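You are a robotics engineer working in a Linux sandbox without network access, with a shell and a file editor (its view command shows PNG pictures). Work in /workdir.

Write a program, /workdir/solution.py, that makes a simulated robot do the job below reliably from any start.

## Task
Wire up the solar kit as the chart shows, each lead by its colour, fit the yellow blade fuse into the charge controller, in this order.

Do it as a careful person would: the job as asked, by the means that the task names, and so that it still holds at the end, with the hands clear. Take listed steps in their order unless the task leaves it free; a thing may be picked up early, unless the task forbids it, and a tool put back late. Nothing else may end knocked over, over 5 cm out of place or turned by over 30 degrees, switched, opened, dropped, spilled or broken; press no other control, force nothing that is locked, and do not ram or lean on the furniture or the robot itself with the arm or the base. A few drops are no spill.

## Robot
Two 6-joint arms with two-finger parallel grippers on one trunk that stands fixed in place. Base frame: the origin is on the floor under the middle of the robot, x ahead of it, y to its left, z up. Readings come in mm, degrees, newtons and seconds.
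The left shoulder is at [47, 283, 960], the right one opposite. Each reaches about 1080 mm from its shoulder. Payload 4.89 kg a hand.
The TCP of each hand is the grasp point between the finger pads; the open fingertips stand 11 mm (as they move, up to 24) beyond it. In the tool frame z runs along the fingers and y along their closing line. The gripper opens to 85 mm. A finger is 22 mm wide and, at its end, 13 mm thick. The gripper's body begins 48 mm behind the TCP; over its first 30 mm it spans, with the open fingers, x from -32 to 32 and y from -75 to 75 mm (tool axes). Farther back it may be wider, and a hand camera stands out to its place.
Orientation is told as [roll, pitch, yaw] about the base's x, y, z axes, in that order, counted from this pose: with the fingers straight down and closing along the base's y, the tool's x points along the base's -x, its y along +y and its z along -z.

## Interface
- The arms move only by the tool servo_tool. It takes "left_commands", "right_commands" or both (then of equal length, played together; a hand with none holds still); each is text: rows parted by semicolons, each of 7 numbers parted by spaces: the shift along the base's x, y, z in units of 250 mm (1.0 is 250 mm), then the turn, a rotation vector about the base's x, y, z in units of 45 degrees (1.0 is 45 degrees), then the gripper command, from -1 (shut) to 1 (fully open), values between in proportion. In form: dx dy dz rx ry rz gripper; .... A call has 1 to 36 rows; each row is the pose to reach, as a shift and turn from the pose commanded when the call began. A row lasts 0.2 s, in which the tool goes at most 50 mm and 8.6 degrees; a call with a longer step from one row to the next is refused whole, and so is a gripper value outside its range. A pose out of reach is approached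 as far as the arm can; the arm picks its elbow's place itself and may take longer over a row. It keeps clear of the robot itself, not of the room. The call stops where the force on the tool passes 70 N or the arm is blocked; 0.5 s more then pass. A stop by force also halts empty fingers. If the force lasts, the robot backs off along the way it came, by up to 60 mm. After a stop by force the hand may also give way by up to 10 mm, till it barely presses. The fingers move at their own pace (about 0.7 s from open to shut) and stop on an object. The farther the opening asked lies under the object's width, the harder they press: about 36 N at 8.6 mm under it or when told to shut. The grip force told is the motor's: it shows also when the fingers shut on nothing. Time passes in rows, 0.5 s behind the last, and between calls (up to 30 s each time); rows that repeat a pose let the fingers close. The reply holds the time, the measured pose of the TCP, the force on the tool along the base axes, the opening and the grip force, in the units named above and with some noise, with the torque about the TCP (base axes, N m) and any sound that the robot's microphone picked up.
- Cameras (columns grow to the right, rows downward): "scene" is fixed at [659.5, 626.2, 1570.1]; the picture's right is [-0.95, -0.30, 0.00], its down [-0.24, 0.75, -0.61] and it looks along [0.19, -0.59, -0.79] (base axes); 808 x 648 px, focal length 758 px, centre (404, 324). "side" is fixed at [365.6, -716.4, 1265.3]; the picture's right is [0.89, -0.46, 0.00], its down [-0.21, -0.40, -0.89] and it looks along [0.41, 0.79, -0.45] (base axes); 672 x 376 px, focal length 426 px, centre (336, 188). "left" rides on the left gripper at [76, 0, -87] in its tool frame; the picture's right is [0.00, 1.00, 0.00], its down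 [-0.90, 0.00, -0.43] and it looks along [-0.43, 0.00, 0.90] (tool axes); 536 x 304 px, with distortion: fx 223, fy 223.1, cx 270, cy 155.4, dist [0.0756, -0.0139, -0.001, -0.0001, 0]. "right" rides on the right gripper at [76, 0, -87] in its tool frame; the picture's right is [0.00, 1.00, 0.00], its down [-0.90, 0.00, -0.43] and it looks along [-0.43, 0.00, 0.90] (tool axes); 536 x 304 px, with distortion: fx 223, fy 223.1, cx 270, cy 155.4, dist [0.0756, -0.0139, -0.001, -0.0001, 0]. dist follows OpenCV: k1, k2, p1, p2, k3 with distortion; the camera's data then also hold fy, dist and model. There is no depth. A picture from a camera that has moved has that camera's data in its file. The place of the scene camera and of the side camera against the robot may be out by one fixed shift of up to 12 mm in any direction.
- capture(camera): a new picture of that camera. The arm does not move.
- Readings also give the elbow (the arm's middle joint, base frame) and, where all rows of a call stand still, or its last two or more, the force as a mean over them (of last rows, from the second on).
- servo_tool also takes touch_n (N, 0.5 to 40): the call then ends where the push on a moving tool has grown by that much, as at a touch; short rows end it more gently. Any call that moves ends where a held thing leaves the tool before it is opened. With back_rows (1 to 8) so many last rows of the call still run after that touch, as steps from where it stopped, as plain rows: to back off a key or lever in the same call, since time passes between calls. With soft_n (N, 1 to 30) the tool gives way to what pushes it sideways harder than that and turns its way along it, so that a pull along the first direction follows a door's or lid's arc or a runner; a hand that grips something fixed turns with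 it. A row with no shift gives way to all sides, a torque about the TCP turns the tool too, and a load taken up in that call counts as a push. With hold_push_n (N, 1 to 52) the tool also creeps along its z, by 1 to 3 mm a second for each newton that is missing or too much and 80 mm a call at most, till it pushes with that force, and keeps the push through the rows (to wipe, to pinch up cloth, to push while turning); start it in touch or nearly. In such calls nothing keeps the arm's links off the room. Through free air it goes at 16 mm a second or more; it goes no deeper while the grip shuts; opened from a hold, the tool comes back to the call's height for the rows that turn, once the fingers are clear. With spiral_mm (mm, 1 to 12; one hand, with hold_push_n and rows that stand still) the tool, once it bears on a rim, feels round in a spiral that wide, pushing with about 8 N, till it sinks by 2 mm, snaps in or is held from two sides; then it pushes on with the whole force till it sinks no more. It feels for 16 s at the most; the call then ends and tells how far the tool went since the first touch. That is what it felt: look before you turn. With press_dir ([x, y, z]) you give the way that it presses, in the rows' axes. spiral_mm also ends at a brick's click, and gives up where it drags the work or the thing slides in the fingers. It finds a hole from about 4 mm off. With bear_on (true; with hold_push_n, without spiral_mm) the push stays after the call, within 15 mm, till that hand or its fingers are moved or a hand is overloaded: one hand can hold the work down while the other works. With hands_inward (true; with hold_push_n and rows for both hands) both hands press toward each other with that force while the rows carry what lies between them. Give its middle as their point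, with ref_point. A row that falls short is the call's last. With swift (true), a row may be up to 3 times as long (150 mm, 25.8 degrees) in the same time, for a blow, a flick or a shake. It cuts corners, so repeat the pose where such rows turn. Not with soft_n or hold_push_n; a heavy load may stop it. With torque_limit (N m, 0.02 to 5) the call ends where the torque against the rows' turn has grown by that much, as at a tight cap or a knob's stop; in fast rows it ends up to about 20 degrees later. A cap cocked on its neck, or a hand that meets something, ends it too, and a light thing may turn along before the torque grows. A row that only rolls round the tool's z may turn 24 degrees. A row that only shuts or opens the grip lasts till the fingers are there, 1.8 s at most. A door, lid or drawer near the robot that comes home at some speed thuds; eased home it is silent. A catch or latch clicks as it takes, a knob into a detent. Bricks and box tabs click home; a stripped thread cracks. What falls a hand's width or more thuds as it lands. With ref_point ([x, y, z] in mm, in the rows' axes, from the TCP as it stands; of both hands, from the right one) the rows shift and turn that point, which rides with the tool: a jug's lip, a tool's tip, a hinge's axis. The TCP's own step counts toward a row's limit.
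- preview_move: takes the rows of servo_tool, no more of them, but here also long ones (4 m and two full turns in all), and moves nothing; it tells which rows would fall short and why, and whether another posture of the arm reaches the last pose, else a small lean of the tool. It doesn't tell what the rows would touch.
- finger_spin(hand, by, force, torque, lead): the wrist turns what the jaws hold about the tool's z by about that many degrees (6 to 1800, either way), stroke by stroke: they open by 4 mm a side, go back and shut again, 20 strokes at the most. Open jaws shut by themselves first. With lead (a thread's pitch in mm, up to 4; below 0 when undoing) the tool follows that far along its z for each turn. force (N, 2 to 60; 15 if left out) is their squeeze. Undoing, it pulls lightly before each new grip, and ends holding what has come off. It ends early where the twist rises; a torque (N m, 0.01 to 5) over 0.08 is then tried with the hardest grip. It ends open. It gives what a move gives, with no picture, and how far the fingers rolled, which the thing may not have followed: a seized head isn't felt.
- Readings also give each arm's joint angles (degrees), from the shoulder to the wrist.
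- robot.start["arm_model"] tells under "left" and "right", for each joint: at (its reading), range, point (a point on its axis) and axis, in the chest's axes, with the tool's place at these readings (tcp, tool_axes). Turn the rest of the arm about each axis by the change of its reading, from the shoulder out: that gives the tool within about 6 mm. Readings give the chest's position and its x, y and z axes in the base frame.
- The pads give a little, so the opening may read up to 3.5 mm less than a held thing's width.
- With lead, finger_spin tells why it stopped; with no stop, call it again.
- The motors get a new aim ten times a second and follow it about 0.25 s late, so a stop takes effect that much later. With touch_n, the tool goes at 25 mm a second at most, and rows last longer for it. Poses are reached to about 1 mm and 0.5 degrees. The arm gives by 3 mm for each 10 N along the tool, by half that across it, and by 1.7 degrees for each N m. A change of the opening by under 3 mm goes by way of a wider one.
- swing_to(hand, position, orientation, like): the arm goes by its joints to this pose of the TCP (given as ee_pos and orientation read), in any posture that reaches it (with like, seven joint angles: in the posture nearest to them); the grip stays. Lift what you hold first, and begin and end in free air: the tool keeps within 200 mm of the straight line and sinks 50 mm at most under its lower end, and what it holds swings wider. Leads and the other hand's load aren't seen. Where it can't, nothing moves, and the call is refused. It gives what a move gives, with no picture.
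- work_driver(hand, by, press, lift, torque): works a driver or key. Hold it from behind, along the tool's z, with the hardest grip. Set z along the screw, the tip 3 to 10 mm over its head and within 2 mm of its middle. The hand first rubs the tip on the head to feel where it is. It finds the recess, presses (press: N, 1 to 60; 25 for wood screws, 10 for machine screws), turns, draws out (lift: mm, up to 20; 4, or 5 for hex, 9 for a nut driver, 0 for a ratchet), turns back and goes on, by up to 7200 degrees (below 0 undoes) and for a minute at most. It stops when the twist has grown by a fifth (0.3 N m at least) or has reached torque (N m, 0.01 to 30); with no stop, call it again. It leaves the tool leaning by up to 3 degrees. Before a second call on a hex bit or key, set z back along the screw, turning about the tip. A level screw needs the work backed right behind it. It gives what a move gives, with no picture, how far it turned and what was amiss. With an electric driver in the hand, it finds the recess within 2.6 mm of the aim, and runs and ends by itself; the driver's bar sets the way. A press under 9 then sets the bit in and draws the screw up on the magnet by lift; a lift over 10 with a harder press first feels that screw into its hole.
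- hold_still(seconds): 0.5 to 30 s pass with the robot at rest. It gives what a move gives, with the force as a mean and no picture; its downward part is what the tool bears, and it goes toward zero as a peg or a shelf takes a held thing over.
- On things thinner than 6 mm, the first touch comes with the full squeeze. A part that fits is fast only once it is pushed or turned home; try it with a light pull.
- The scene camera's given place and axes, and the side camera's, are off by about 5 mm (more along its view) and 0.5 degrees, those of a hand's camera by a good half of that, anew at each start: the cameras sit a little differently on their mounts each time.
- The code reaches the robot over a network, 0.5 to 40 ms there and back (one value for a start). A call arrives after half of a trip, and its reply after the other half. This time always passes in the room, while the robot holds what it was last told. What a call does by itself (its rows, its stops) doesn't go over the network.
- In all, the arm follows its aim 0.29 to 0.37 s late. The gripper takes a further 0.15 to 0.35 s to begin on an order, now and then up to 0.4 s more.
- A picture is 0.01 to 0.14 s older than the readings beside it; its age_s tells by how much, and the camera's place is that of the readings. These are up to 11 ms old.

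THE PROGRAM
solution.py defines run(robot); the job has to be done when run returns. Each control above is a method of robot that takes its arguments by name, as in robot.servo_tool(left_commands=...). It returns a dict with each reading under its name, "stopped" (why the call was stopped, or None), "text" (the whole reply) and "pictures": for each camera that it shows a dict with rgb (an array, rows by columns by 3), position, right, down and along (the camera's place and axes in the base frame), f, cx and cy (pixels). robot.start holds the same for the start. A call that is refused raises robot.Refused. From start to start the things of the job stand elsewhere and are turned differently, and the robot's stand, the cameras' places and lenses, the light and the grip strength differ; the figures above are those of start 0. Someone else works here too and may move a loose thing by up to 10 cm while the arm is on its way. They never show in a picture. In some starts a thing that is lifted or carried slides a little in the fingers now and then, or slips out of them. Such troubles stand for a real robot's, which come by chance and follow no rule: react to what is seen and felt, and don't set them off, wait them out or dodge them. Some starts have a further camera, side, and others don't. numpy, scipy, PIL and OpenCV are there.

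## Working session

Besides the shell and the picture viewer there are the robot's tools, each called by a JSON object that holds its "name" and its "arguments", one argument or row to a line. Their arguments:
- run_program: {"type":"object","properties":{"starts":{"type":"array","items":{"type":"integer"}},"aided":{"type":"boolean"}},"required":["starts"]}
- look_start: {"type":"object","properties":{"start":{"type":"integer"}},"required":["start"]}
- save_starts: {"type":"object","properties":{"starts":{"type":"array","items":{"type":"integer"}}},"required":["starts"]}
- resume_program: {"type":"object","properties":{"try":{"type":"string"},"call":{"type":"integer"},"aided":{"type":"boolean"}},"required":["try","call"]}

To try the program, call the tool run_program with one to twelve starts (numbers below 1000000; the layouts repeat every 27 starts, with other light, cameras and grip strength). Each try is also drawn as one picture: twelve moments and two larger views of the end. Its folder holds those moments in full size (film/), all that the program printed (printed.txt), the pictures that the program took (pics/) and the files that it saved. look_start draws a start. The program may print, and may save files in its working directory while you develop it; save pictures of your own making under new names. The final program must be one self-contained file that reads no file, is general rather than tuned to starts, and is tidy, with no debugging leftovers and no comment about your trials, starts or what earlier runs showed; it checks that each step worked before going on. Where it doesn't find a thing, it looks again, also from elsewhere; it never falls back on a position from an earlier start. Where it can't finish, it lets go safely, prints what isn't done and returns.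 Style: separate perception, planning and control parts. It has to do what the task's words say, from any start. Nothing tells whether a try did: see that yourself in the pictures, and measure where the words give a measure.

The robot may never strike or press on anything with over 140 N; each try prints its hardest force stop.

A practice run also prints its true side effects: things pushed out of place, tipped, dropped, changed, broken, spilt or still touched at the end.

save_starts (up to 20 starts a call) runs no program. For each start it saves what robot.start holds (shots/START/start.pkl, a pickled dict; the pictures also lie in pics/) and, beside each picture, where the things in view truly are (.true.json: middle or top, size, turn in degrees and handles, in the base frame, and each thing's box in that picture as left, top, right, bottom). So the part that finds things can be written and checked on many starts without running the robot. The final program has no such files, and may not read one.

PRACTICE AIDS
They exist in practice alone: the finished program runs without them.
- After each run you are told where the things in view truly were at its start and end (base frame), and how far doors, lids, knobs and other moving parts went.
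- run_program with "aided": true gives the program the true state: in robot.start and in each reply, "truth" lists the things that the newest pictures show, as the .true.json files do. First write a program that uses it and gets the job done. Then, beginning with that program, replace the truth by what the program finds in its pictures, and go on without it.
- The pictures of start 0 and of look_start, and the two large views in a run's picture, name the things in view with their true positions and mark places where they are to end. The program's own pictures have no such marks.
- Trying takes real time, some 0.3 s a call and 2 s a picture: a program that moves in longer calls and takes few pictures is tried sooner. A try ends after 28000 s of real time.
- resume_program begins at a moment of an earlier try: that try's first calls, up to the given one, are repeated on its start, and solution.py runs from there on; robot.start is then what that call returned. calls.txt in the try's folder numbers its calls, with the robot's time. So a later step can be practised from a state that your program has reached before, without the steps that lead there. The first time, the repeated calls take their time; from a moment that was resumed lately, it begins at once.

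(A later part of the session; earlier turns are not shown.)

```bash
cd /workdir; cat src/52_skills.py
```

```text
class Skills:
    """What one hand does with one thing. Each skill checks itself and raises Setback if it failed."""

    SNAG = 6.0      # the pull that stops a hand which moves a lead

    def __init__(self, arms, planner):
        self.arms, self.planner, self.kit = arms, planner, planner.kit
        self.grasp = None      # of the thing now in a hand
        self.held = None       # its pose in the tool frame

    @property
    def load(self):
        return (self.held.to_world(self.grasp.thing.extent),)

    def close_in(self, grasp, neighbours):
        """Hover over the thing and look again; returns the grasp made to fit what is seen."""
        arms, hand, thing = self.arms, grasp.hand, grasp.thing
        arms.width[hand] = grasp.opening
        arms.work_at(hand, backed_off(grasp.pose), rest=3)
        if thing.kind == "lead":
            return grasp
        view = arms.look(hand)
        fresh = refit(thing, view, self.kit, neighbours)
        trace("refit", fresh.pose.p - thing.pose.p, "bare %.2f" % coverage(view, view.bare, fresh))  #DEV
        if has_gone(fresh, view, self.kit) and not self.planner.failures(grasp):
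            raise Setback(f"the {thing.name} is no longer where it was")
        return Grasp(hand, fresh, grasp.style)

    def pinch(self, grasp, gently):
        """Come down over the thing by touch, and shut the fingers on it. A hard squeeze can flick a flat thing off."""
        arms, hand, thing = self.arms, grasp.hand, grasp.thing
        by_touch = thing.kind == "lead" or 5 < thing.underside - self.kit.table < CASE_HEIGHT - 5
        arms.settle(hand, backed_off(grasp.pose, 20.0))
        if arms.probe(hand, backed_off(grasp.pose, -4.0 * by_touch), 3.0):
            short = arms.pose(hand).p[2] - grasp.pose.p[2]
            trace("touch short %.1f" % short)  #DEV
            if short > max(HIGHEST_BITE[thing.kind] - grasp.style.height, 1.5):
                arms.move(hand, backed_off(grasp.pose))
                raise Setback(f"the fingers met something above the {thing.name}")
            arms.move(hand, arms.aim[hand].shifted(0.6 * UP))
        self.held = grasp.held.shifted((grasp.pose.p - arms.pose(hand).p) @ grasp.pose.R * vec(1, 0, 1))
        jammed = arms.grip(hand, grasp.width - 5.5 if gently else 0.0)
        self.grasp = grasp
        opening = arms.opening(hand)
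        # A grip wider than a plug, but not across its corners, may hold another lead too: only a second choice.
        doubtful = thing.kind == "plug" and 2.0 < opening - grasp.width < 4.7 and not self.planner.failures(grasp)
        if jammed or doubtful or not self.holding():
            self.let_go()
            raise Setback(f"the fingers shut to {opening:.1f} mm on the {thing.name}")

    def lift(self):
        hand = self.grasp.hand
        self.arms.move(hand, backed_off(self.arms.aim[hand]), pace=25.0, rest=0)
        self.check_grip()

    def holding(self):
        """Whether the opening fits the thing, which may also be held across its corners."""
        widest = math.hypot(self.grasp.width, self.grasp.thing.size[2])
        return max(self.grasp.width - 3.5, 1.0) < self.arms.opening(self.grasp.hand) < widest + 2.0

    def check_grip(self):
        if not self.holding():
            raise Setback(f"the {self.grasp.thing.name} slipped out of the fingers")

    def carry(self, goal, rest=2):
        """Take the held thing to the goal. A lead that snags stops the hand before a seated plug is pulled out."""
        options = {"touch_n": self.SNAG} if self.grasp.thing.kind == "plug" else {}
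        self.arms.travel({self.grasp.hand: goal}, self.load, pace=32.0, rest=rest, **options)
        self.check_grip()

    def hoist(self, descent):
        """Lift the held plug till its lead hangs free of all others, then lay the lead down on top of them."""
        arms, hand = self.arms, self.grasp.hand
        start = arms.aim[hand]
        if not self._raise_to(descent[0]):
            # A wired lead rides on the plug's tail: draw more lead through beneath it, and tip it off.
            onward = arms.space.farthest(hand, start, 120 * heading_vector(self.grasp.thing.pose.heading))
            trace("SETBACK snag, drawing through", onward.p - start.p)  #DEV
            arms.move(hand, start, onward, arms.space.tipped(hand, onward, self.held), pace=32.0, touch_n=self.SNAG)
            if not self._raise_to(descent[0]):
                raise Setback(f"the {self.grasp.thing.colour} lead is caught")
        arms.move(hand, *descent[1:], pace=32.0, rest=0, touch_n=self.SNAG)
        self.check_grip()

    def _raise_to(self, top):
        """False if the lead snags on the way up."""
        arms, hand = self.arms, self.grasp.hand
        ascent = arms.space.ascent(hand, arms.aim[hand])
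        if ascent is None:
            raise Setback(f"there is no room to lift the {self.grasp.thing.colour} lead")
        stopped = arms.follow({hand: [*ascent, top]}, pace=32.0, rest=8, touch_n=self.SNAG)
        self.check_grip()
        return not stopped

    def swing_out(self, socket):
        """Raise the lead's loose plug and bring it round in front, so that the slack bows away from the devices."""
        frame, start = self.kit.frame, self.arms.aim[self.grasp.hand]
        aside = frame.to_local((start.p + self.kit.sockets[socket]) / 2)[1]
        turned = self.planner.plugging_pose(self.grasp.hand, self.held, socket).R
        for goal in (start.shifted(70 * UP), Pose(frame.to_world((-210, aside, 160)), turned)):
            if self.arms.space.gap(self.grasp.hand, goal, PLUG_WIDTH) > self.arms.space.TRAVEL_GAP:
                self.carry(goal, rest=0)

    def let_go(self):
        hand, opening = self.grasp.hand, self.grasp.opening
        self.grasp = None
        self.arms.grip(hand, opening)
        self.arms.move(hand, backed_off(self.arms.aim[hand]), pace=25.0, rest=0)

    def set_down(self, place):
        """Lower the held thing at the place till it touches, and let go."""
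        arms, hand = self.arms, self.grasp.hand
        pose = place @ self.held.inverse()
        self.carry(backed_off(pose), rest=0)
        arms.move(hand, pose.shifted(20 * UP), pace=20.0)
        if arms.probe(hand, pose.shifted(-1.0 * UP), 2.5):
            arms.move(hand, arms.aim[hand].shifted(0.7 * UP), rest=0)
        self.let_go()

    def slide(self, place):
        """Draw the held thing along the table to the place, and let go."""
        arms, hand = self.arms, self.grasp.hand
        start = arms.aim[hand].shifted(2 * UP)
        arms.follow({hand: [start, place @ self.grasp.thing.pose.inverse() @ start]}, pace=5.0, touch_n=self.SNAG)
        self.let_go()

    def plug_in(self, socket):
        arms, hand, inward = self.arms, self.grasp.hand, self.kit.frame.R[:, 0]
        home = self.planner.plugging_pose(hand, self.held, socket)
        if home is None:
            raise Setback(f"the {self.grasp.thing.name} sits too badly in the fingers")
        if self.grasp.thing.colour in self.kit.seated.values():
            self.swing_out(socket)
        ready = home.shifted(-19 * inward)
        self.carry(home.shifted(45 * UP - 45 * inward), rest=0)
        arms.move(hand, ready.shifted(8 * UP - 6 * inward), ready, pace=20.0, rest=0)
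        if not self._insert(home, ready, self.kit.sockets[socket], 15.0, (-12, -24, 12)):
            arms.move(hand, home.shifted(45 * UP - 60 * inward), pace=15.0)
            raise Setback(f"the {self.grasp.thing.name} would not go into its socket")
        self.kit.seated[socket] = self.grasp.thing.colour
        self.let_go()

    def fit_fuse(self):
        arms, hand = self.arms, self.grasp.hand
        home = self.planner.fitting_pose(hand, self.held)
        if home is None:
            raise Setback("the fuse sits too badly in the fingers")
        self.carry(home.shifted(45 * UP), rest=0)
        ready = home.shifted((BLADE_LENGTH + 9) * UP)
        if not self._insert(home, ready, self.kit.frame.to_world(HOLDER_TOP), 25.0, (9, -9)):
            arms.move(hand, home.shifted(45 * UP), pace=15.0)
            raise Setback("the fuse would not go into its holder")
        self.kit.fuse_fitted = True
        self.let_go()

    def _insert(self, home, ready, mouth, force, rocks):
        """Push the held thing in; feel for the opening if it meets the rim. True once it is heard to catch."""
        arms, hand, direction = self.arms, self.grasp.hand, unit(home.p - ready.p)
        for search, rim_depth in ((4.0, -6.5), (9.0, math.inf)):
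            arms.settle(hand, ready)
            self.check_grip()
            trace_hold(self, home)  #DEV
            arms.probe(hand, home.shifted(0.6 * force * direction), force, pace=2.5)
            trace("push to", (arms.pose(hand).p - home.p), arms.reading.get("heard"))  #DEV
            if not arms.heard_catch() and (arms.pose(hand).p - home.p) @ direction < rim_depth:
                arms.press(hand, [arms.aim[hand]] * 5, direction, 1.2 * force, spiral_mm=search)
                trace("spiral to", (arms.pose(hand).p - home.p), arms.reading.get("heard"))  #DEV
            if arms.heard_catch() or self._rock(mouth, direction, force, rocks):
                return True
            arms.look(hand)  #DEV
            self.check_grip()
            depth = (arms.aim[hand].p - ready.p) @ direction
            arms.move(hand, arms.aim[hand].shifted(-depth * direction), pace=6.0, rest=0)
        return False

    def _rock(self, mouth, direction, force, angles):
        """A thing that sits aslant in the fingers binds. Rock it about the mouth till it is heard to catch."""
        arms, hand, now = self.arms, self.grasp.hand, 0.0
        for goal in (*angles, 0.0):
            start, steps = arms.aim[hand], np.arange(3.0, abs(goal - now) + 1, 3.0) * np.sign(goal - now)
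            poses = list(itertools.takewhile(
                lambda pose: arms.space.gap(hand, pose.shifted(-4 * direction), self.grasp.width, 18.0) > 0.5,
                (start.turned(step * start.R[:, 1], mouth) for step in steps)))
            if poses:
                now += steps[len(poses) - 1]
                arms.press(hand, poses, direction, force)
                trace("rock to", now, arms.pose(hand).p - mouth, arms.reading.get("heard"))  #DEV
                if arms.heard_catch():
                    return True
        return False

    def drag(self, hand, pose, shift):
        """Press the shut fingertips lightly on a thing and draw it along the table."""
        arms = self.arms
        arms.width[hand] = 0.0
        arms.work_at(hand, backed_off(pose, 90.0))
        if arms.probe(hand, backed_off(pose, 8.0), 5.0, pace=5.0):
            arms.move(hand, backed_off(pose, 90.0), pace=20.0)
            raise Setback("the hand met something on its way down")
        if arms.probe(hand, pose.shifted(-4 * UP), 2.0, pace=2.0):
            arms.follow({hand: [arms.aim[hand].shifted(shift)]}, pace=6.0, hold_push_n=3.0, press_dir=[0, 0, -1])
        arms.move(hand, backed_off(arms.aim[hand], 90.0), pace=25.0)
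```

```bash
cd /workdir; cat src/60_job.py
```

```text
# ======================================================================================
# The job
# ======================================================================================

class Survey:
    """Finds the fixed parts, reads the chart and calibrates the hand cameras."""

    # (heading, tilt, roll) of the looks at the controller's sockets
    CALIBRATION_LOOKS = ((0, 38, 0), (35, 30, 0), (0, 20, 22), (0, 20, -22), (-35, 30, 0))

    def __init__(self, arms):
        self.arms, self.space = arms, arms.space
        self.overviews = []

    def find_kit(self):
        kit = Kit(self._calibrate(self._find_controller()))
        kit.sockets.update({("controller", port): mouth for port, mouth in zip(PORTS, port_mouths(kit.frame))})
        self._find_devices(kit)
        self.space.update(kit)
        self._locate_sockets(kit)
        self.space.update(kit)
        return kit

    def _overview(self, ahead, spread):
        """One look with each hand, from high up."""
        views = self.arms.view_both([vec(ahead, y, BENCH_HEIGHT + 20) for y in (spread, -spread)], 420, 25)
        self.overviews += views
        return views

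    def _find_controller(self):
        for ahead, spread in ((880, 220), (880, 420), (960, 180), (760, 250)):
            for holder in map(find_holder, self._overview(ahead, spread)):
                frame = None if holder is None else self._confirm(level_pose(holder - HOLDER_TOP + 8 * UP, 0.0))
                if frame is not None:
                    return frame
        raise Setback("the charge controller was not found")

    def _confirm(self, guess):
        """The controller's frame if it stands near the guess. Nothing is mapped yet, so the hand feels its way."""
        try:
            for distance, tilt in ((200, 40), (270, 32)):
                for view in self.arms.view(None, guess.to_world((0, 0, SOCKET_HEIGHT)), distance, 0, tilt, touch_n=8.0):
                    frame = find_controller(view, guess)
                    if frame is not None:
                        return frame
        except Setback as setback:
            print(f"Setback: {setback}")
        return None

    def _calibrate(self, rough):
        self.space.update(Kit(rough))
        views = []
        for distance in (200, 175, 240):
            views += [view for hand in HANDS for look in self.CALIBRATION_LOOKS
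                      for view in self.arms.view(hand, rough.to_world((0, 0, SOCKET_HEIGHT)), distance, *look)]
            frame = calibrate(views, rough)
            if frame is not None:
                return frame
        raise Setback("the views of the controller disagree")

    def _find_devices(self, kit):
        for offset in (None, 300, -300, 480, -480):
            if offset is not None:
                self.overviews += self.arms.view(None, kit.frame.to_world((0, offset, 20)), 340, 0, 35)
            places = find_devices(self.overviews, kit.frame)
            if places is not None:
                kit.sockets.update({(device, device): place for device, place in places.items()})
                return
        raise Setback("not all four devices were found")

    def _locate_sockets(self, kit):
        views = []
        for device in sorted(PORTS, key=lambda name: kit.sockets[name, name][1]):
            guess, mouth = kit.sockets[device, device], None
            for distance, heading, tilt in ((160, 0, 40), (160, 25, 35), (160, -25, 35), (130, 0, 48), (200, 0, 25)):
                views += self.arms.view(None, guess, distance, heading, tilt)
                near = [view for view in views if np.linalg.norm(view.pose.p - guess) < 270]
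                mouth = locate_socket(near, kit.frame, guess)
                if mouth is not None:
                    break
            if mouth is None:
                raise Setback(f"the {device}'s socket was not found")
            kit.sockets[device, device] = mouth

    def read_wiring(self, kit):
        """The lead colour for each port."""
        for offset, *look in ((0, 400, 0, 55), (80, 380, 10, 48), (-80, 380, -10, 48), (0, 480, 0, 42)):
            for view in self.arms.view(None, kit.frame.to_world((280, offset, 125)), *look):
                wiring = read_chart(view, kit.frame)
                trace("chart", wiring)  #DEV
                if wiring is not None:
                    return wiring
        raise Setback("the chart could not be read")


class Bench:
    """Keeps track of the loose things, and looks for them where they are not as last seen."""

    SOCKET_LOOKS = ((190, 0, 25), (190, 30, 25), (190, -30, 25), (230, 0, 0))      # (distance, heading, tilt)

    def __init__(self, arms, kit):
        self.arms, self.kit = arms, kit
        self.things, self.overviews = [], []
        self.table = None
        self.fuse_on_table = True

    def take_stock(self, loose):
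        """Look over the whole table, for the rest and for the things of these colours."""
        frame, colours = self.kit.frame, (*loose, "wood")
        views = [view for x, tilt in ((-180, -6), (-50, 12))
                 for view in self.arms.view_both(frame.to_world([(x, 240, 0), (x, -240, 0)]), 310, tilt)]
        if self.table is None:
            self.kit.table_front = find_table_front(views[:2], frame) or self.kit.table_front
        self.table, self.overviews = TableMap(views, self.kit, loose), views
        self.things = [thing for thing in self.things if thing.colour not in colours or thing.on_controller(self.kit)]
        self.things = distinct(self.things + [
            thing for view in views for colour in colours
            for thing in self._sight(view, colour, frame.to_world((-100, 0, 0)), (460, 1300))])

    def known(self, kind, colour):
        return [thing for thing in self.things if (thing.kind, thing.colour) == (kind, colour)]

    def stowed_fuse_has_moved(self):
        """Whether none of the latest overviews shows the fuse where it was laid on the controller."""
        return any(all(coverage(view, view.layers[fuse.colour], fuse) < 0.45 for view in self.overviews)
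                   for fuse in self.known("fuse", "yellow") if fuse.on_controller(self.kit))

    def note(self, old, place):
        """The thing has been moved to the place, or has left the table if there is none."""
        self.things = [thing for thing in self.things if thing.name != old.name or thing.distance(old.pose.p) > 15]
        if place is not None:
            self.things.append(replace(old, pose=place))

    def note_landing(self, plug, point):
        """The lead has been hoisted by this plug, and its other plug set down under the point."""
        landed = replace(plug, pose=level_pose(vec(*point[:2], self.kit.table + HALF_HEIGHT["plug"]), 0.0))
        self.things = [thing for thing in self.things if thing.name != plug.name] + [landed]

    def find(self, kind, colour):
        """Fresh sightings of such things, and of all things of their colour, from the first place that has one."""
        self.fuse_on_table |= kind == "fuse"
        for spot, distance, tilt in self._search_looks(kind, colour):
            for view in self.arms.view(None, spot, distance, 0, tilt):
                seen = self._sight(view, colour, spot)
                best = next((thing for thing in seen if thing.kind == kind), None)
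                if best is not None and best.trust < 0.9:
                    seen = self._look_closer(best, seen)
                wanted = [thing for thing in seen if thing.kind == kind]
                if wanted:
                    self.things = [thing for thing in self.things if thing.name != wanted[0].name
                                   or kind == "plug" and thing.distance(view.pose.p) > 200] + wanted
                    return wanted, seen
        raise Missing(f"no {colour} {kind} was found")

    def _look_closer(self, thing, seen):
        """What is seen from nearer. Glare or a lead may hide the thing from one angle."""
        for tilt in (0, 20):
            for view in self.arms.view(None, thing.pose.p, 215, 0, tilt):
                seen = self._sight(view, thing.colour, thing.pose.p)
                if any(other.kind == thing.kind for other in seen):
                    return seen
        return seen

    def _search_looks(self, kind, colour):
        """(place, distance, tilt): where last seen, then all over the table, then between the devices."""
        frame = self.kit.frame
        known = [thing.pose.p for thing in self.known(kind, colour)]
        if len(known) == 2 and np.linalg.norm(known[0] - known[1]) < 120:
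            known = [np.mean(known, axis=0)]
        grid = [frame.to_world((x, y, 0)) for x in (-60, -220) for y in (0, 260, -260)]
        grid.sort(key=lambda spot: np.linalg.norm(spot - (known or [frame.p])[0]))
        return ([(spot, 215, 0) for spot in known] + [(spot, 290, 0) for spot in grid]
                + [(frame.to_world((50, y, 0)), 280, 0) for y in self.kit.gaps()]
                + [(frame.to_world((-150, y, 0)), 320, 0) for y in (500, -500)]
                + [(frame.to_world((-70, y, 0)), 250, 30) for y in range(-450, 451, 180)])

    def _sight(self, view, colour, centre, size=(400, 560)):
        fuse_too = colour == "yellow" and self.fuse_on_table
        things = find_things(view, self.kit, colour, centre, size, fuse_too)
        things = distinct(things + (find_on_controller(view, self.kit) if fuse_too else []))
        trace("sight", [(t.name, t.pose.p, round(t.pose.heading), round(t.match, 2), round(t.trust, 2)) for t in things])  #DEV
        return things

    def check_sockets(self):
        """Look at the plugs that were seated, and forget those that have come out."""
        self.arms.heard_pop, views = False, []
        for socket in sorted(self.kit.seated, key=lambda socket: self.kit.sockets[socket][1]):
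            mouth, colour, verdicts = self.kit.sockets[socket], self.kit.seated[socket], []
            near = [view for view in views if abs(view.pose.p[1] - mouth[1]) < 110]
            fresh = (view for look in self.SOCKET_LOOKS for view in self.arms.view(None, mouth, *look))
            for view in itertools.chain(near, fresh):
                views = [view]
                verdicts.append(socket_filled(view, self.kit, socket, colour))
                if verdicts[-1] or verdicts.count(False) == 2:
                    break
            if not any(verdicts) and (verdicts.count(False) == 2 or self._has_loose_plug(colour)):
                print(f"Setback: the {colour} plug has come out of the {socket[0]}")
                trace("SETBACK not seated", socket)  #DEV
                del self.kit.seated[socket]

    def _has_loose_plug(self, colour):
        self.take_stock([colour])
        return bool(self.known("plug", colour))

    def check_holder(self):
        """Look at the fuse that was fitted, and forget it if it is not there."""
        fuse = Thing("fuse", "yellow", self.kit.fuse_seat(0))
        self.arms.space.update(self.kit, [fuse])
        views = (view for heading in (0, 30, -30) for view in self.arms.view(None, fuse.pose.p, 200, heading, 35))
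        if not any(coverage(view, view.layers[fuse.colour], fuse) > 0.5 for view in views):
            print("Setback: the fuse has come out of its holder")
            self.kit.fuse_fitted = False


class Job:
    TRIES = 8          # steps for each plug, and for the fuse
    ROUNDS = 4         # of wiring and checking

    def __init__(self, robot):
        self.arms = Arms(robot, Space(robot.start))
        self.kit = self.wiring = self.bench = self.planner = self.skills = self.rest_home = None
        JOB[:] = [self]  #DEV

    def do(self):
        self.prepare()
        self.stow_fuse()
        for _ in range(self.ROUNDS):
            self.wire()
            self.restore_rest()
            if self.bench.fuse_on_table:
                self.stow_fuse()
            self.bench.check_sockets()
            if not any(map(self.open_sockets, PORTS)) and self.fit_fuse():
                return

    def prepare(self):
        self.arms.width = dict.fromkeys(HANDS, 28.0)
        survey = Survey(self.arms)
        self.kit = survey.find_kit()
        trace("frame", self.kit.frame.p, "%.2f" % self.kit.frame.heading, {k[0][:3]: v for k, v in self.kit.sockets.items() if k[0] != "controller"})  #DEV
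        self.wiring = survey.read_wiring(self.kit)
        self.planner = Planner(self.arms.space, self.kit)
        self.skills = Skills(self.arms, self.planner)
        self.bench = Bench(self.arms, self.kit)
        self.bench.take_stock(COLOURS)
        self.rest_home = next((rest.pose for rest in self.bench.known("rest", "wood")), None)

    def handle(self, kind, colour, plan_for, settled=lambda thing: False, tries=TRIES):
        """Find a thing and bring it step by step to its goal, looking anew after each step or setback."""
        for _ in range(tries):
            plan = None
            stowed = [thing for thing in self.bench.things if thing.kind != kind and thing.on_controller(self.kit)]
            self.arms.space.update(self.kit, stowed)
            try:
                things, seen = self.bench.find(kind, colour)
                things = [thing for thing in things[:2 if kind == "plug" else 1] if not settled(thing)]
                if not things:
                    return True
                thing, plan = self._choose(things, seen, plan_for)
                neighbours = [other for other in seen if other is not thing]
                trace("plan", thing.name, thing.pose.p, plan and (plan.action, plan.grasp.thing.kind, "%.0f" % plan.cost, plan.grasp.hand, tuple(round(v, 1) for v in plan.grasp.style), plan.place and (plan.place.p, round(plan.place.heading)), plan.socket, plan.descent and plan.descent[0].p))  #DEV
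                if plan is None:
                    self._draw_out(thing, neighbours)
                elif self._carry_out(thing, plan, neighbours):
                    return True
            except Missing as missing:
                print(f"Setback: {missing}")
                trace("SETBACK", missing)  #DEV
                return False
            except Setback as setback:
                print(f"Setback: {setback}")
                trace("SETBACK", setback)  #DEV
                if plan is not None:
                    self.planner.failed.append(plan.grasp)
                self._recover()
        return False

    def _choose(self, things, seen, plan_for):
        """(thing, plan) that is cheapest; a thing that is seen badly is a second choice."""
        things = sorted(things, key=lambda thing: self.kit.frame.to_local(thing.pose.p)[0])
        best, best_cost = (things[0], None), math.inf
        for thing in things:
            handicap = 20.0 * max(0.0, 0.9 - min(thing.trust, thing.match))
            if handicap < best_cost:
                plan = plan_for(thing, Clutter(thing, self.kit, [other for other in seen if other is not thing]))
                if plan is not None and plan.cost + handicap < best_cost:
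                    best, best_cost = (thing, plan), plan.cost + handicap
        return best

    def _carry_out(self, thing, plan, neighbours):
        """Do one planned step. True if the thing has then reached its goal."""
        skills = self.skills
        skills.pinch(skills.close_in(plan.grasp, neighbours), gently=thing.kind == "fuse" and plan.action != "fit")
        if plan.action == "slide":
            skills.slide(plan.place)
        else:
            skills.lift()
            if plan.descent:
                skills.hoist(plan.descent)
                self.bench.note_landing(thing, plan.descent[0].p)
            if plan.action == "carry":
                skills.set_down(plan.place)
            elif plan.socket:
                skills.plug_in(plan.socket)
            else:
                skills.fit_fuse()
        self.bench.note(thing, plan.place and plan.place @ plan.grasp.thing.pose.inverse() @ thing.pose)
        return plan.action == "fit" or plan.descent is not None

    def _draw_out(self, thing, neighbours):
        way = self.planner.dragging(thing, Clutter(thing, self.kit, neighbours))
        if way is None:
            raise Missing(f"the {thing.name} is out of the hands' reach")
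        self.skills.drag(*way)
        self.bench.note(thing, thing.pose.shifted(way[2]))

    def _recover(self):
        """After a setback, put down what is still in the hand and note where it should be looked for."""
        skills = self.skills
        if skills.grasp is None:
            return
        hand, thing, opening = skills.grasp.hand, skills.grasp.thing, skills.grasp.opening
        now = self.arms.pose(hand) @ skills.held
        others = [other for other in self.bench.things if other.distance(thing.pose.p) > 15]
        place = self.planner.resting_place(thing, now, others)
        try:
            if skills.holding():
                skills.set_down(place)
            else:
                place = level_pose(vec(*now.p[:2], place.p[2]), now.heading)
        except Setback as setback:
            print(f"Setback: {setback}")
            trace("SETBACK in recovery", setback)  #DEV
        if skills.grasp is not None:
            skills.grasp = None
            self.arms.grip(hand, opening)
        self.bench.note(thing, place)

    def stow_fuse(self):
        """Lay the fuse on the controller, where no lead can cover it or sweep it away."""
        plan_for = functools.partial(self.planner.for_fuse, fit=False)
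        stowed = self.handle("fuse", "yellow", plan_for, settled=lambda fuse: fuse.on_controller(self.kit))
        self.bench.fuse_on_table = not stowed

    def open_sockets(self, port):
        return [socket for socket in ((port, port), ("controller", port)) if socket not in self.kit.seated]

    def connect(self, port):
        """Plug in what is still loose of the port's lead."""
        colour, sockets = self.wiring[port], self.open_sockets(port)
        if len(sockets) == 2:
            plan_for = functools.partial(self.planner.for_first_plug, table=self.bench.table, sockets=sockets)
            self.handle("plug", colour, plan_for)
        sockets = self.open_sockets(port)
        if len(sockets) == 1:
            self.handle("plug", colour, functools.partial(self.planner.for_second_plug, socket=sockets[0]))

    def lay_aside(self, port, ports):
        """Lay the port's lead out of the way of the other ports' leads."""
        others = [other for other in ports if other != port]
        plan_for = functools.partial(self.planner.for_laying_aside, table=self.bench.table, ports=others)
        self.handle("plug", self.wiring[port], plan_for, tries=self.TRIES // 2)

    def finish_leads(self):
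        """Plug in the leads that hang by one plug."""
        for port in PORTS:
            if len(self.open_sockets(port)) == 1:
                self.connect(port)

    def wire(self):
        """Wire the leads one by one, laying aside first what is in their way."""
        self.finish_leads()
        ports, laid_aside = [port for port in PORTS if len(self.open_sockets(port)) == 2], []
        while ports:
            self.bench.take_stock([self.wiring[port] for port in ports])
            if self.bench.stowed_fuse_has_moved():
                trace("SETBACK stowed fuse has moved")  #DEV
                self.stow_fuse()
            plugs = {port: [plug.pose.p for plug in self.bench.known("plug", self.wiring[port])] for port in ports}
            port, obstacle = Sequence(self.kit, self.wiring, self.bench.table, plugs).next_step(laid_aside)
            trace("order", port, obstacle)  #DEV
            if obstacle is None:
                self.connect(port)
                ports.remove(port)
            else:
                self.lay_aside(obstacle, ports)
                laid_aside.append(obstacle)
            if self.arms.heard_pop:
                self.bench.check_sockets()
                self.finish_leads()

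    def restore_rest(self):
        """Put the fuse rest back if the leads have swept it aside."""
        home = self.rest_home

        def in_place(rest):
            trace("rest off by %.0f %.0f" % (rest.distance(home.p), wrap_half(rest.pose.heading - home.heading)))  #DEV
            return rest.distance(home.p) < 35 and abs(wrap_half(rest.pose.heading - home.heading)) < 20

        if home is not None:
            self.handle("rest", "wood", functools.partial(self.planner.for_rest, home=home), settled=in_place)

    def fit_fuse(self):
        """True once the fuse is home. One that has fallen among the leads is left for the next round."""
        plan_for = functools.partial(self.planner.for_fuse, fit=True)
        self.handle("fuse", "yellow", plan_for, settled=lambda fuse: not fuse.on_controller(self.kit))
        if self.kit.fuse_fitted:
            self.bench.check_holder()
        return self.kit.fuse_fitted

    def withdraw(self):
        for hand in HANDS:
            try:
                self.arms.travel({hand: self.arms.space.parking(hand)})
            except Setback as setback:
                print(f"Setback: {setback}")

    def undone(self):
        """What is left of the job, in words."""
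        if self.wiring is None:
            return ["the whole job"]
        plugs = [f"the {self.wiring[port]} lead's plug in the {device}" for port in PORTS
                 for device, _ in self.open_sockets(port)]
        return plugs + ([] if self.kit.fuse_fitted else ["the fuse"])


def run(robot):
    job = Job(robot)
    try:
        job.do()
        for y in (200, -200): job.arms.view(None, job.kit.frame.to_world((-100, y, 0)), 330, 0, 0)  #DEV
    except Setback as setback:
        print(f"Given up: {setback}")
    job.withdraw()
    undone = job.undone()
    print("Not done: " + "; ".join(undone) if undone else "Done: the kit is wired and the fuse is fitted.")
```

```bash
cd /workdir; cat src/44_plans.py src/50_arms.py
```

```text
# --- What to do with a thing ----------------------------------------------------------

@dataclass
class Plan:
    """One step for a thing: "fit" it where it belongs, or "carry" or "slide" what is grasped to the place.

    With a descent, the plug's whole lead is first hoisted clear of the table and then laid down anew.
    """
    cost: float
    action: str
    grasp: Grasp
    place: Pose = None
    socket: tuple = None
    descent: list = None


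def cheapest(*plans):
    return min(filter(None, plans), key=lambda plan: plan.cost, default=None)


class Planner:
    DETOUR = 13.0          # the cost of setting a thing down and taking it anew
    TUG = 24.0             # the cost of drawing a plug out by its lead
    WRAP = 20.0            # the cost of taking a thing over a wired lead, round which its own lead may wrap
    RETRY = 14.0           # the cost of a grasp like one that has failed
    LIMIT = 80.0
    LAID_SPAN = (350.0, 480.0)     # between the plugs of a lead that is laid down straight

    def __init__(self, space, kit):
        self.space, self.kit = space, kit
        self.failed = []       # the grasps that led to a setback

    def failures(self, grasp):
        return sum(map(grasp.resembles, self.failed))

    def _failures_at(self, thing, place):
        return sum(grasp.thing.name == thing.name and grasp.thing.distance(place.p) < 20 for grasp in self.failed)

    def plugging_pose(self, hand, held, socket):
        """The tool's pose with the held plug home in the socket, rolled as little as can be; else None."""
        seat = self.kit.seat(socket)
        for roll in (0, 12, -12, 24, -24):
            pose = Pose(seat.p, seat.R @ turn("x", roll)) @ held.inverse()
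            steps = (pose, pose.shifted(-25 * seat.R[:, 0]), backed_off(pose, 25), backed_off(pose))
            if all(self.space.gap(hand, step, PLUG_WIDTH + 12) >= 2.0 for step in steps):
                return pose
        return None

    def fitting_pose(self, hand, held):
        """The tool's pose with the held fuse home in its holder; None if the hand cannot get there."""
        for heading in (0, 180):
            pose = self.kit.fuse_seat(heading) @ held.inverse()
            if all(self.space.gap(hand, pose.shifted(up * UP), FUSE_WIDTH) > 0 for up in (12, 45)):
                return pose
        return None

    def for_first_plug(self, plug, clutter, table, sockets):
        """Hoist the lead by this plug, lay its other plug down in the open, and fit this one in either socket."""
        @functools.cache
        def laying(hand, socket):
            end = self.kit.sockets[socket] - 80 * self.kit.frame.R[:, 0]
            onward = np.sum([self.kit.sockets[other] - self.kit.sockets[socket] for other in sockets], axis=0)
            costs = self._landing_costs(plug, table, end) + np.where((self._spots - end) @ onward > 0, 0, np.inf)
            return self._cheapest_descent(hand, costs[None], [end])

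        def finish(grasp):
            ways = [(laying(grasp.hand, socket), socket) for socket in sockets
                    if self.plugging_pose(grasp.hand, grasp.held, socket) is not None]
            return cheapest(*(Plan(way[0], "fit", grasp, socket=socket, descent=way[2]) for way, socket in ways if way))

        return self._for_plug(plug, clutter, finish)

    def for_second_plug(self, plug, clutter, socket):
        """Fit the loose plug of a lead whose other plug is seated."""
        def finish(grasp):
            return self.plugging_pose(grasp.hand, grasp.held, socket) and Plan(0.0, "fit", grasp, socket=socket)

        return self._for_plug(plug, clutter, finish)

    def for_laying_aside(self, plug, clutter, table, ports):
        """Hoist the lead and lay it out straight: off the other loose leads, and clear of the ports' future Vs."""
        spots, loose = self._spots, [colour for colour in table.loose if colour != plug.colour]
        covered = np.max([np.maximum(70 - self.kit.clearance(port, spots), 0) for port in ports], axis=0)
        crowded = self._spot_costs(plug, table)
        ends = [index for index in range(0, len(spots), 5) if crowded[index] < 12]
        costs = []
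        for index in ends:
            line = spots[:, None] + np.linspace(0, 1, 25)[:, None] * (spots[index] - spots)[:, None]
            costs.append(self._landing_costs(plug, table, spots[index]) + crowded[index]
                         + 0.6 * np.minimum(covered, covered[index]) + 0.1 * np.maximum(covered, covered[index])
                         + 0.8 * np.maximum(45 - table.room(loose, line).min(axis=1), 0))
        laying = functools.cache(lambda hand: self._cheapest_descent(hand, np.array(costs), spots[ends]))

        def finish(grasp):
            if laying(grasp.hand) is None:
                return None
            cost, end, descent = laying(grasp.hand)
            place = level_pose(end + HALF_HEIGHT["plug"] * UP, heading_of(end - descent[0].p))
            fits = can_enter(self.space, grasp.hand, place @ grasp.held.inverse(), grasp.opening)
            return Plan(cost, "carry", grasp, place, descent=descent) if fits else None

        return self._for_plug(plug, clutter, finish)

    def for_fuse(self, fuse, clutter, fit):
        """Fit the fuse if that is asked and it lies well; else bring it onto the controller's top."""
        def fittable(grasp):
            return self.fitting_pose(grasp.hand, grasp.held) and Plan(0.0, "fit", grasp)

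        def usable(place):
            on_table = place.p[2] < self.kit.table + 30
            return on_table or self._direct(replace(fuse, pose=place), None, FITTING_STYLES, fittable) is not None

        direct = self._direct(fuse, clutter, FITTING_STYLES, fittable) if fit else None
        places = [(0.02 * abs(heading) + 0.05 * x, self._on_controller(x, y, heading))
                  for x, y in ((30, 58), (30, -58), (45, 65), (45, -65)) for heading in (40, -40, 65, -65, 95, -95)]
        places += [(cost + self.DETOUR, place) for cost, place in self._table_places(fuse, clutter)]
        return cheapest(direct, self._carrying(fuse, clutter, places, usable, direct))

    def for_rest(self, rest, clutter, home):
        """Slide the fuse rest back to where it was."""
        place = level_pose(home.p, rest.pose.heading + wrap_half(home.heading - rest.pose.heading))
        for cost, grasp in self._grasps(rest, clutter, MOVING_STYLES["rest"], HANDS, self.LIMIT):
            if self._can_slide(grasp, place):
                return Plan(cost, "slide", grasp, place)
        return None

    def _for_plug(self, plug, clutter, finish):
        """The plan that finish makes of a good grasp, or a step that makes such a grasp possible."""
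        def usable(place):
            return self._direct(replace(plug, pose=place), None, PLUGGING_STYLES[:2], finish) is not None

        anchors = [self.kit.sockets[other] for other, colour in self.kit.seated.items() if colour == plug.colour]
        places = [(cost, place) for cost, place in self._table_places(plug, clutter)
                  if all(np.linalg.norm(place.p - anchor) < LEAD_LENGTH - 60 for anchor in anchors)]
        best = self._direct(plug, clutter, PLUGGING_STYLES, finish)
        best = cheapest(best, self._carrying(plug, clutter, places, usable, best))
        return cheapest(best, self._tugging(plug, clutter, best))

    def _spots(self):
        """Points of the table on which a plug may be laid."""
        grid = itertools.product(np.arange(-70, self.kit.table_front + 45, -15), np.arange(-600, 601, 15), [0.0])
        return self.kit.frame.to_world(list(grid))

    def _spot_costs(self, plug, table):
        others = [colour for colour in (*COLOURS, "wood") if colour != plug.colour]
        x = self.kit.frame.to_local(self._spots)[:, 0]
        return (0.02 * np.maximum(60 - table.room(others, self._spots), 0) ** 2
                + 0.2 * (np.maximum(x + 100, 0) + np.maximum(self.kit.table_front + 75 - x, 0)))

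    def _landing_costs(self, plug, table, end):
        """For each spot, the cost of landing a plug there with its lead running toward the end."""
        along = (end - self._spots) * vec(1, 1, 0)
        span = np.linalg.norm(along, axis=1)
        tails = self._spots[:, None] + np.arange(25, 130, 25)[:, None] * unit(along)[:, None]
        costs = self._spot_costs(plug, table) + 0.5 * np.maximum(25 - table.room(["wood"], tails).min(axis=1), 0)
        shortest, longest = self.LAID_SPAN
        return np.where((shortest < span) & (span < longest), costs + 0.03 * (longest - span), np.inf)

    def _cheapest_descent(self, hand, costs, ends):
        """(cost, end, waypoints) of the cheapest descent that the hand can make; costs is by end and by spot."""
        def reachable(points, stage):
            _, height, tilt = self.space.DESCENT[stage]
            poses = [self.space.outstretched(hand, point + height * UP, tilt) for point in points]
            return [self.space.gap(hand, pose, 0) > 0 for pose in poses]

        costs = np.where(np.outer(reachable(ends, -1), reachable(self._spots, 0)), costs, np.inf)
        for end, spot in zip(*np.unravel_index(np.argsort(costs, axis=None)[:60], costs.shape)):
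            descent = np.isfinite(costs[end, spot]) and self.space.descent(hand, self._spots[spot], ends[end])
            if descent:
                return costs[end, spot], ends[end], descent
        return None

    def _grasps(self, thing, clutter, priced_styles, hands, limit):
        def more_cost(grasp):
            return grasp.crowding(clutter) + self.RETRY * self.failures(grasp) if clutter else 0.0

        return grasps_by_cost(self.space, thing, priced_styles, hands, more_cost, limit)

    def _direct(self, thing, clutter, priced_styles, finish):
        """The cheapest plan that finish makes of a grasp. Its cost leaves out what no other grasp could save."""
        best_style = priced_styles[0][1]
        typical = best_style, best_style._replace(tilt=best_style.tilt + 10)
        samples = {hand: cheapest(*(finish(Grasp(hand, thing, style)) for style in typical)) for hand in HANDS}
        hands = [hand for hand in HANDS if samples[hand]]
        best, least = None, min((samples[hand].cost for hand in hands), default=0.0)
        for cost, grasp in self._grasps(thing, clutter, priced_styles, hands, self.LIMIT):
            if best and cost >= best.cost:
                break
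            plan = finish(grasp)
            best = cheapest(best, plan and replace(plan, cost=cost + plan.cost - least))
        return best

    def _carrying(self, thing, clutter, places, usable, rival):
        """The cheapest way to set the thing down at a usable place, if that is cheaper than the rival plan."""
        best, limit = None, rival.cost - self.DETOUR if rival else self.LIMIT
        least = min((cost for cost, _ in places), default=0.0)
        places = sorted(((cost - least + self.RETRY * self._failures_at(thing, place), place) for cost, place in places),
                        key=lambda priced: priced[0])
        is_usable = functools.cache(lambda index: usable(places[index][1]))
        for cost, grasp in itertools.islice(self._grasps(thing, clutter, MOVING_STYLES[thing.kind], HANDS, limit), 30):
            for index, (more, place) in enumerate(places):
                total = cost + more
                if total >= limit:
                    break
                pose = place @ grasp.held.inverse()
                if can_enter(self.space, grasp.hand, pose, grasp.opening, 0.3) and is_usable(index):
                    best, limit = Plan(total + self.DETOUR, "carry", grasp, place), total
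                    break
        return best

    def _tugging(self, plug, clutter, rival):
        """The cheapest way to draw the plug backward by its lead, if that is cheaper than the rival plan."""
        best, limit = None, (rival.cost if rival else self.LIMIT) - self.TUG
        shifts = [plug.pose.R @ vec(-back, aside, 0) for back in (45, 70, 95) for aside in (0, 30, -30)]
        prices = [self._cramping(plug.pose.p + shift, clutter) + 0.04 * np.linalg.norm(shift) for shift in shifts]
        for index, stretch in list(enumerate(clutter.stretches))[1::2]:
            for cost, grasp in itertools.islice(self._grasps(stretch, clutter, MOVING_STYLES["lead"], HANDS, limit), 4):
                for price, shift in sorted(zip(prices, shifts), key=lambda priced: priced[0]):
                    total = cost + 0.4 * index + 0.5 * (price - min(prices))
                    if total < limit and self._can_slide(grasp, stretch.pose.shifted(shift)):
                        best, limit = Plan(total + self.TUG, "slide", grasp, stretch.pose.shifted(shift)), total
        return best

    def _can_slide(self, grasp, place):
        end = place @ grasp.thing.pose.inverse() @ grasp.pose
        return (can_enter(self.space, grasp.hand, end, grasp.opening)
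                and self.space.clear(grasp.hand, [grasp.pose, end], grasp.width, 2.0, -1.0))

    def _cramping(self, point, clutter):
        """The cost of leaving a thing at this point of the table."""
        x = self.kit.frame.to_local(point)[0]
        return 0.4 * (max(0.0, 42 - clutter.sheet.read(clutter.room, point)) + max(0.0, x + 60)
                      + 2 * max(0.0, self.kit.table_front + 45 - x))

    def _table_places(self, thing, clutter):
        """Roomy places on the table near the thing, with it turned toward the kit, as (cost, pose)."""
        frame = self.kit.frame
        now = frame.inverse() @ thing.pose
        places = []
        for x in np.arange(-75, self.kit.table_front + 55, -25):
            for y in now.p[1] + np.arange(-300, 301, 25):
                spot = vec(x, y, HALF_HEIGHT[thing.kind])
                cost = (0.05 * np.linalg.norm(spot - now.p) + self._cramping(frame.to_world(spot), clutter)
                        + self.WRAP * clutter.beyond_wired_lead(frame.to_world(spot)))
                for swing in {round(np.clip(-now.heading, -most, most)) for most in (20, 55, 100)}:
                    if np.linalg.norm(spot - now.p) > 30 or abs(swing) > 30:
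                        heading = now.heading + swing
                        places.append((cost + 0.03 * abs(heading), frame @ level_pose(spot, heading)))
        return places

    def _on_controller(self, x, y, heading):
        return self.kit.frame @ level_pose((x, y, CASE_HEIGHT + HALF_HEIGHT["fuse"]), heading)

    def resting_place(self, thing, now, others):
        """Where to put a held thing down for a fresh grip: near where it is, clear of the kit and the others."""
        local = self.kit.frame.to_local(now.p)
        if thing.kind == "fuse" and local[0] > -30:
            return self._on_controller(30, 58, 40)
        x = np.clip(local[0], self.kit.table_front + 60, -100)
        strands = [self.kit.frame.to_local(self.kit.sockets[socket])[1] for socket in self.kit.seated]

        def cost(spot):
            point = self.kit.frame.to_world(spot)
            return (0.1 * np.linalg.norm(spot - local) + sum(max(0.0, 75 - other.distance(point)) for other in others)
                    + sum(0.3 * max(0.0, 40 - abs(spot[1] - y)) for y in strands))

        spot = min((vec(x, local[1] + aside, HALF_HEIGHT[thing.kind]) for aside in range(-100, 101, 10)), key=cost)
        return level_pose(self.kit.frame.to_world(spot), now.heading)

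    def dragging(self, thing, clutter):
        """(hand, tool pose with its shut fingertips on the thing, shift) to draw it out; else None."""
        frame, top = self.kit.frame, thing.pose.p + HALF_HEIGHT[thing.kind] * UP
        x = frame.to_local(top)[0]
        shifts = [frame.R @ vec(-max(x + 60, 40), aside, 0) for aside in ((0, 35, -35) if x < -15 else (0,))]
        shifts.sort(key=lambda shift: self._cramping(top + shift, clutter))
        rims = [thing.pose.R @ (side * thing.size * 0.4) for side in (*np.eye(3)[:2], *-np.eye(3)[:2])]
        for offset, shift in itertools.product([np.zeros(3), *rims], shifts):
            way = self._pressing(top + offset, shift)
            if way is not None:
                return *way, shift
        return None

    def _pressing(self, point, shift):
        """(hand, tool pose) with the most room to set the shut fingertips on the point and shift them; else None."""
        best, best_gap = None, 1.5
        for tilt, hand, heading, roll in itertools.product(range(0, 51, 10), HANDS, range(-90, 91, 22),
                                                           range(-30, 31, 10)):
            axes = tool_axes(heading, tilt, roll)
            tips = box_corners((-11, -13, fingertip_reach(0)), (11, 13, fingertip_reach(0))) @ axes.T
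            pose = Pose(point - tips[tips[:, 2] < tips[:, 2].min() + 1].mean(axis=0), axes)
            steps = [backed_off(pose, up) for up in (0, 30, 60, 90)]
            steps += [pose.shifted(share * shift) for share in (0.3, 0.6, 1)]
            gap = math.inf
            for step in steps:
                gap = min(gap, self.space.gap(hand, step, 0, 7.0), 8.0) if gap > best_gap else gap
            if gap > best_gap:
                best, best_gap = (hand, pose), gap
        return best


# ======================================================================================
# Control
# ======================================================================================

class Arms:
    """Moves the hands and keeps their latest readings and the poses last commanded."""

    MOST_ROWS = 36
    ROW_TURN = 8.0

    def __init__(self, robot, space):
        self.robot, self.space, self.reading = robot, space, robot.start
        self.aim = {hand: self.pose(hand) for hand in HANDS}
        self.width = {hand: 0.0 if self.reading[hand + "_grasp_force"] > 5 else self.opening(hand) for hand in HANDS}
        self.cameras = {}
        self.heard_pop = False      # as of a plug that leaves its socket; kept till the sockets are checked

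    def pose(self, hand):
        return Pose(vec(*self.reading[hand + "_ee_pos"]),
                    turn("xyz", self.reading[hand + "_orientation"]) @ FINGERS_DOWN)

    def opening(self, hand):
        return float(np.clip(self.reading[hand + "_opening"], 0.0, 85.0))

    def force(self, hand):
        return vec(*self.reading[hand + "_ft_force"])

    def heard_catch(self):
        return any(sound in str(self.reading.get("heard", "")) for sound in ("snap", "click"))

    def _call(self, rows, **options):
        """One servo call; rows holds a list of poses for each hand that moves. Returns why it stopped."""
        commands = {}
        for hand, poses in rows.items():
            aim, grip = self.aim[hand], np.clip(self.width[hand] / 42.5 - 1, -1, 1)
            numbers = [np.r_[(pose.p - aim.p) / 250, to_rotvec(pose.R @ aim.R.T) / 45, grip] for pose in poses]
            commands[hand + "_commands"] = "; ".join(" ".join(f"{n:.5f}" for n in row) for row in numbers)
        try:
            self.reading = self.robot.servo_tool(**commands, **options)
        except self.robot.Refused as refusal:
            raise Setback(f"a move was refused: {refusal}") from refusal
        self.heard_pop |= "pop" in str(self.reading.get("heard", ""))
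        for hand, poses in rows.items():
            strayed = np.linalg.norm(self.pose(hand).p - poses[-1].p) > 25
            gave_way = self.reading["stopped"] or "hold_push_n" in options
            self.aim[hand] = self.pose(hand) if gave_way or strayed else poses[-1]
        return self.reading["stopped"]

    def _rows(self, hand, waypoints, pace):
        """Poses one row apart along the waypoints, with a gentle start and end; pace is mm a row."""
        poses = self.space.path(hand, [self.aim[hand], *waypoints], pace / 12)
        efforts = [max(np.linalg.norm(b.p - a.p) / pace, np.linalg.norm(to_rotvec(b.R @ a.R.T)) / self.ROW_TURN)
                   for a, b in itertools.pairwise(poses)]
        done = np.cumsum([0.0] + efforts)
        for count in itertools.count(1):
            steps = np.minimum(0.3 * np.minimum(np.arange(1, count + 1), np.arange(count, 0, -1)), 0.9)
            if steps.sum() >= done[-1]:
                marks = np.cumsum(steps)[:-1] * done[-1] / steps.sum()
                return [poses[index] for index in np.searchsorted(done, marks)] + [poses[-1]]

    def follow(self, routes, pace=48.0, rest=2, **options):
        """Take each hand along its waypoints, then rest for some rows. Returns why it stopped early."""
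        rows = {hand: self._rows(hand, waypoints, pace) for hand, waypoints in routes.items()}
        count = max(map(len, rows.values())) + rest
        rows = {hand: poses + poses[-1:] * (count - len(poses)) for hand, poses in rows.items()}
        for first in range(0, count, self.MOST_ROWS):
            stopped = self._call({hand: poses[first:first + self.MOST_ROWS] for hand, poses in rows.items()}, **options)
            if stopped:
                return stopped
        return None

    def move(self, hand, *waypoints, **options):
        stopped = self.follow({hand: waypoints}, **options)
        if stopped:
            raise Setback(f"the {hand} hand was stopped: {stopped}")

    def travel(self, goals, load=(), **options):
        """Take each hand to its goal by a route that keeps clear of the kit."""
        for hand in goals:
            if self.space.gap(hand, self.aim[hand], self.opening(hand), 0.6 * HOVER_HEIGHT) < 0.3:
                self.follow({hand: [backed_off(self.aim[hand])]}, pace=20.0, rest=0)
        routes = {hand: self.space.route(hand, self.aim[hand], goal, max(self.opening(hand), self.width[hand]), load)
                  for hand, goal in goals.items()}
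        if None in routes.values():
            raise Setback("there is no clear way for the hand")
        stopped = self.follow(routes, **options)
        if stopped:
            raise Setback(f"a hand was stopped on its way: {stopped}")

    def work_at(self, hand, goal, **options):
        """Take the hand to the goal, with the other hand parked out of its way."""
        other = HANDS[1 - HANDS.index(hand)]
        parking = self.space.parking(other)
        goals = {hand: goal}
        if np.linalg.norm(self.aim[other].p - parking.p) > 30:
            side = math.copysign(1.0, parking.p[1])
            goals[other] = parking
            if side * self.aim[other].p[1] - max(side * goal.p[1], side * self.aim[hand].p[1]) < 330:
                self.travel({other: goals.pop(other)}, rest=0)
        self.travel(goals, **options)

    def view(self, hand, target, distance, heading=0.0, tilt=0.0, roll=0.0, **options):
        """Look at the target with this hand, or the nearer one. Returns a list of one view, or none."""
        nearest = sorted(HANDS, key=lambda h: abs(self.space.arms[h].base[1] - target[1])
                         + 0.1 * np.linalg.norm(self.aim[h].p - target))
        for hand in [hand] if hand else nearest:
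            goal = self.space.viewpoint(hand, target, distance, heading, tilt, roll, self.width[hand])
            if goal is not None:
                self.work_at(hand, goal, rest=4, **options)
                return [self.look(hand)]
        return []

    def view_both(self, targets, distance, tilt):
        """One look with each hand, both at once; a hand that cannot see its target stays out of it."""
        goals = {hand: self.space.viewpoint(hand, target, distance, 0.0, tilt, 0.0, self.width[hand])
                 for hand, target in zip(HANDS, targets)}
        self.travel({hand: goal or self.space.parking(hand) for hand, goal in goals.items()}, rest=4)
        return [self.look(hand) for hand in HANDS if goals[hand]]

    def settle(self, hand, goal):
        """Wait till the hand has come to rest, and take out what error is left."""
        self.move(hand, goal, pace=20.0, rest=3)
        self.aim[hand] = self.pose(hand)
        if np.linalg.norm(self.aim[hand].p - goal.p) > 0.5:
            self.move(hand, goal, pace=20.0)

    def probe(self, hand, goal, touch, pace=4.0):
        """Go slowly toward the goal. True if the hand touched something on the way."""
        return bool(self.follow({hand: [goal]}, pace=pace, rest=1, touch_n=touch))

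    def press(self, hand, poses, direction, force, **options):
        """Go through the poses, one a row, while pushing with that force."""
        self._call({hand: poses}, hold_push_n=force, press_dir=list(map(float, direction)), **options)

    def grip(self, hand, width):
        """Move the fingers to that width. True if the call was stopped, as when they jam."""
        self.width[hand] = width
        return bool(self._call({hand: [self.aim[hand]] * 3}))

    def look(self, hand):
        picture = self.robot.capture(camera=hand)["pictures"][hand]
        if hand not in self.cameras:
            self.cameras[hand] = Camera(picture)
        return View(self.cameras[hand], picture, self.pose(hand), self.opening(hand))
```

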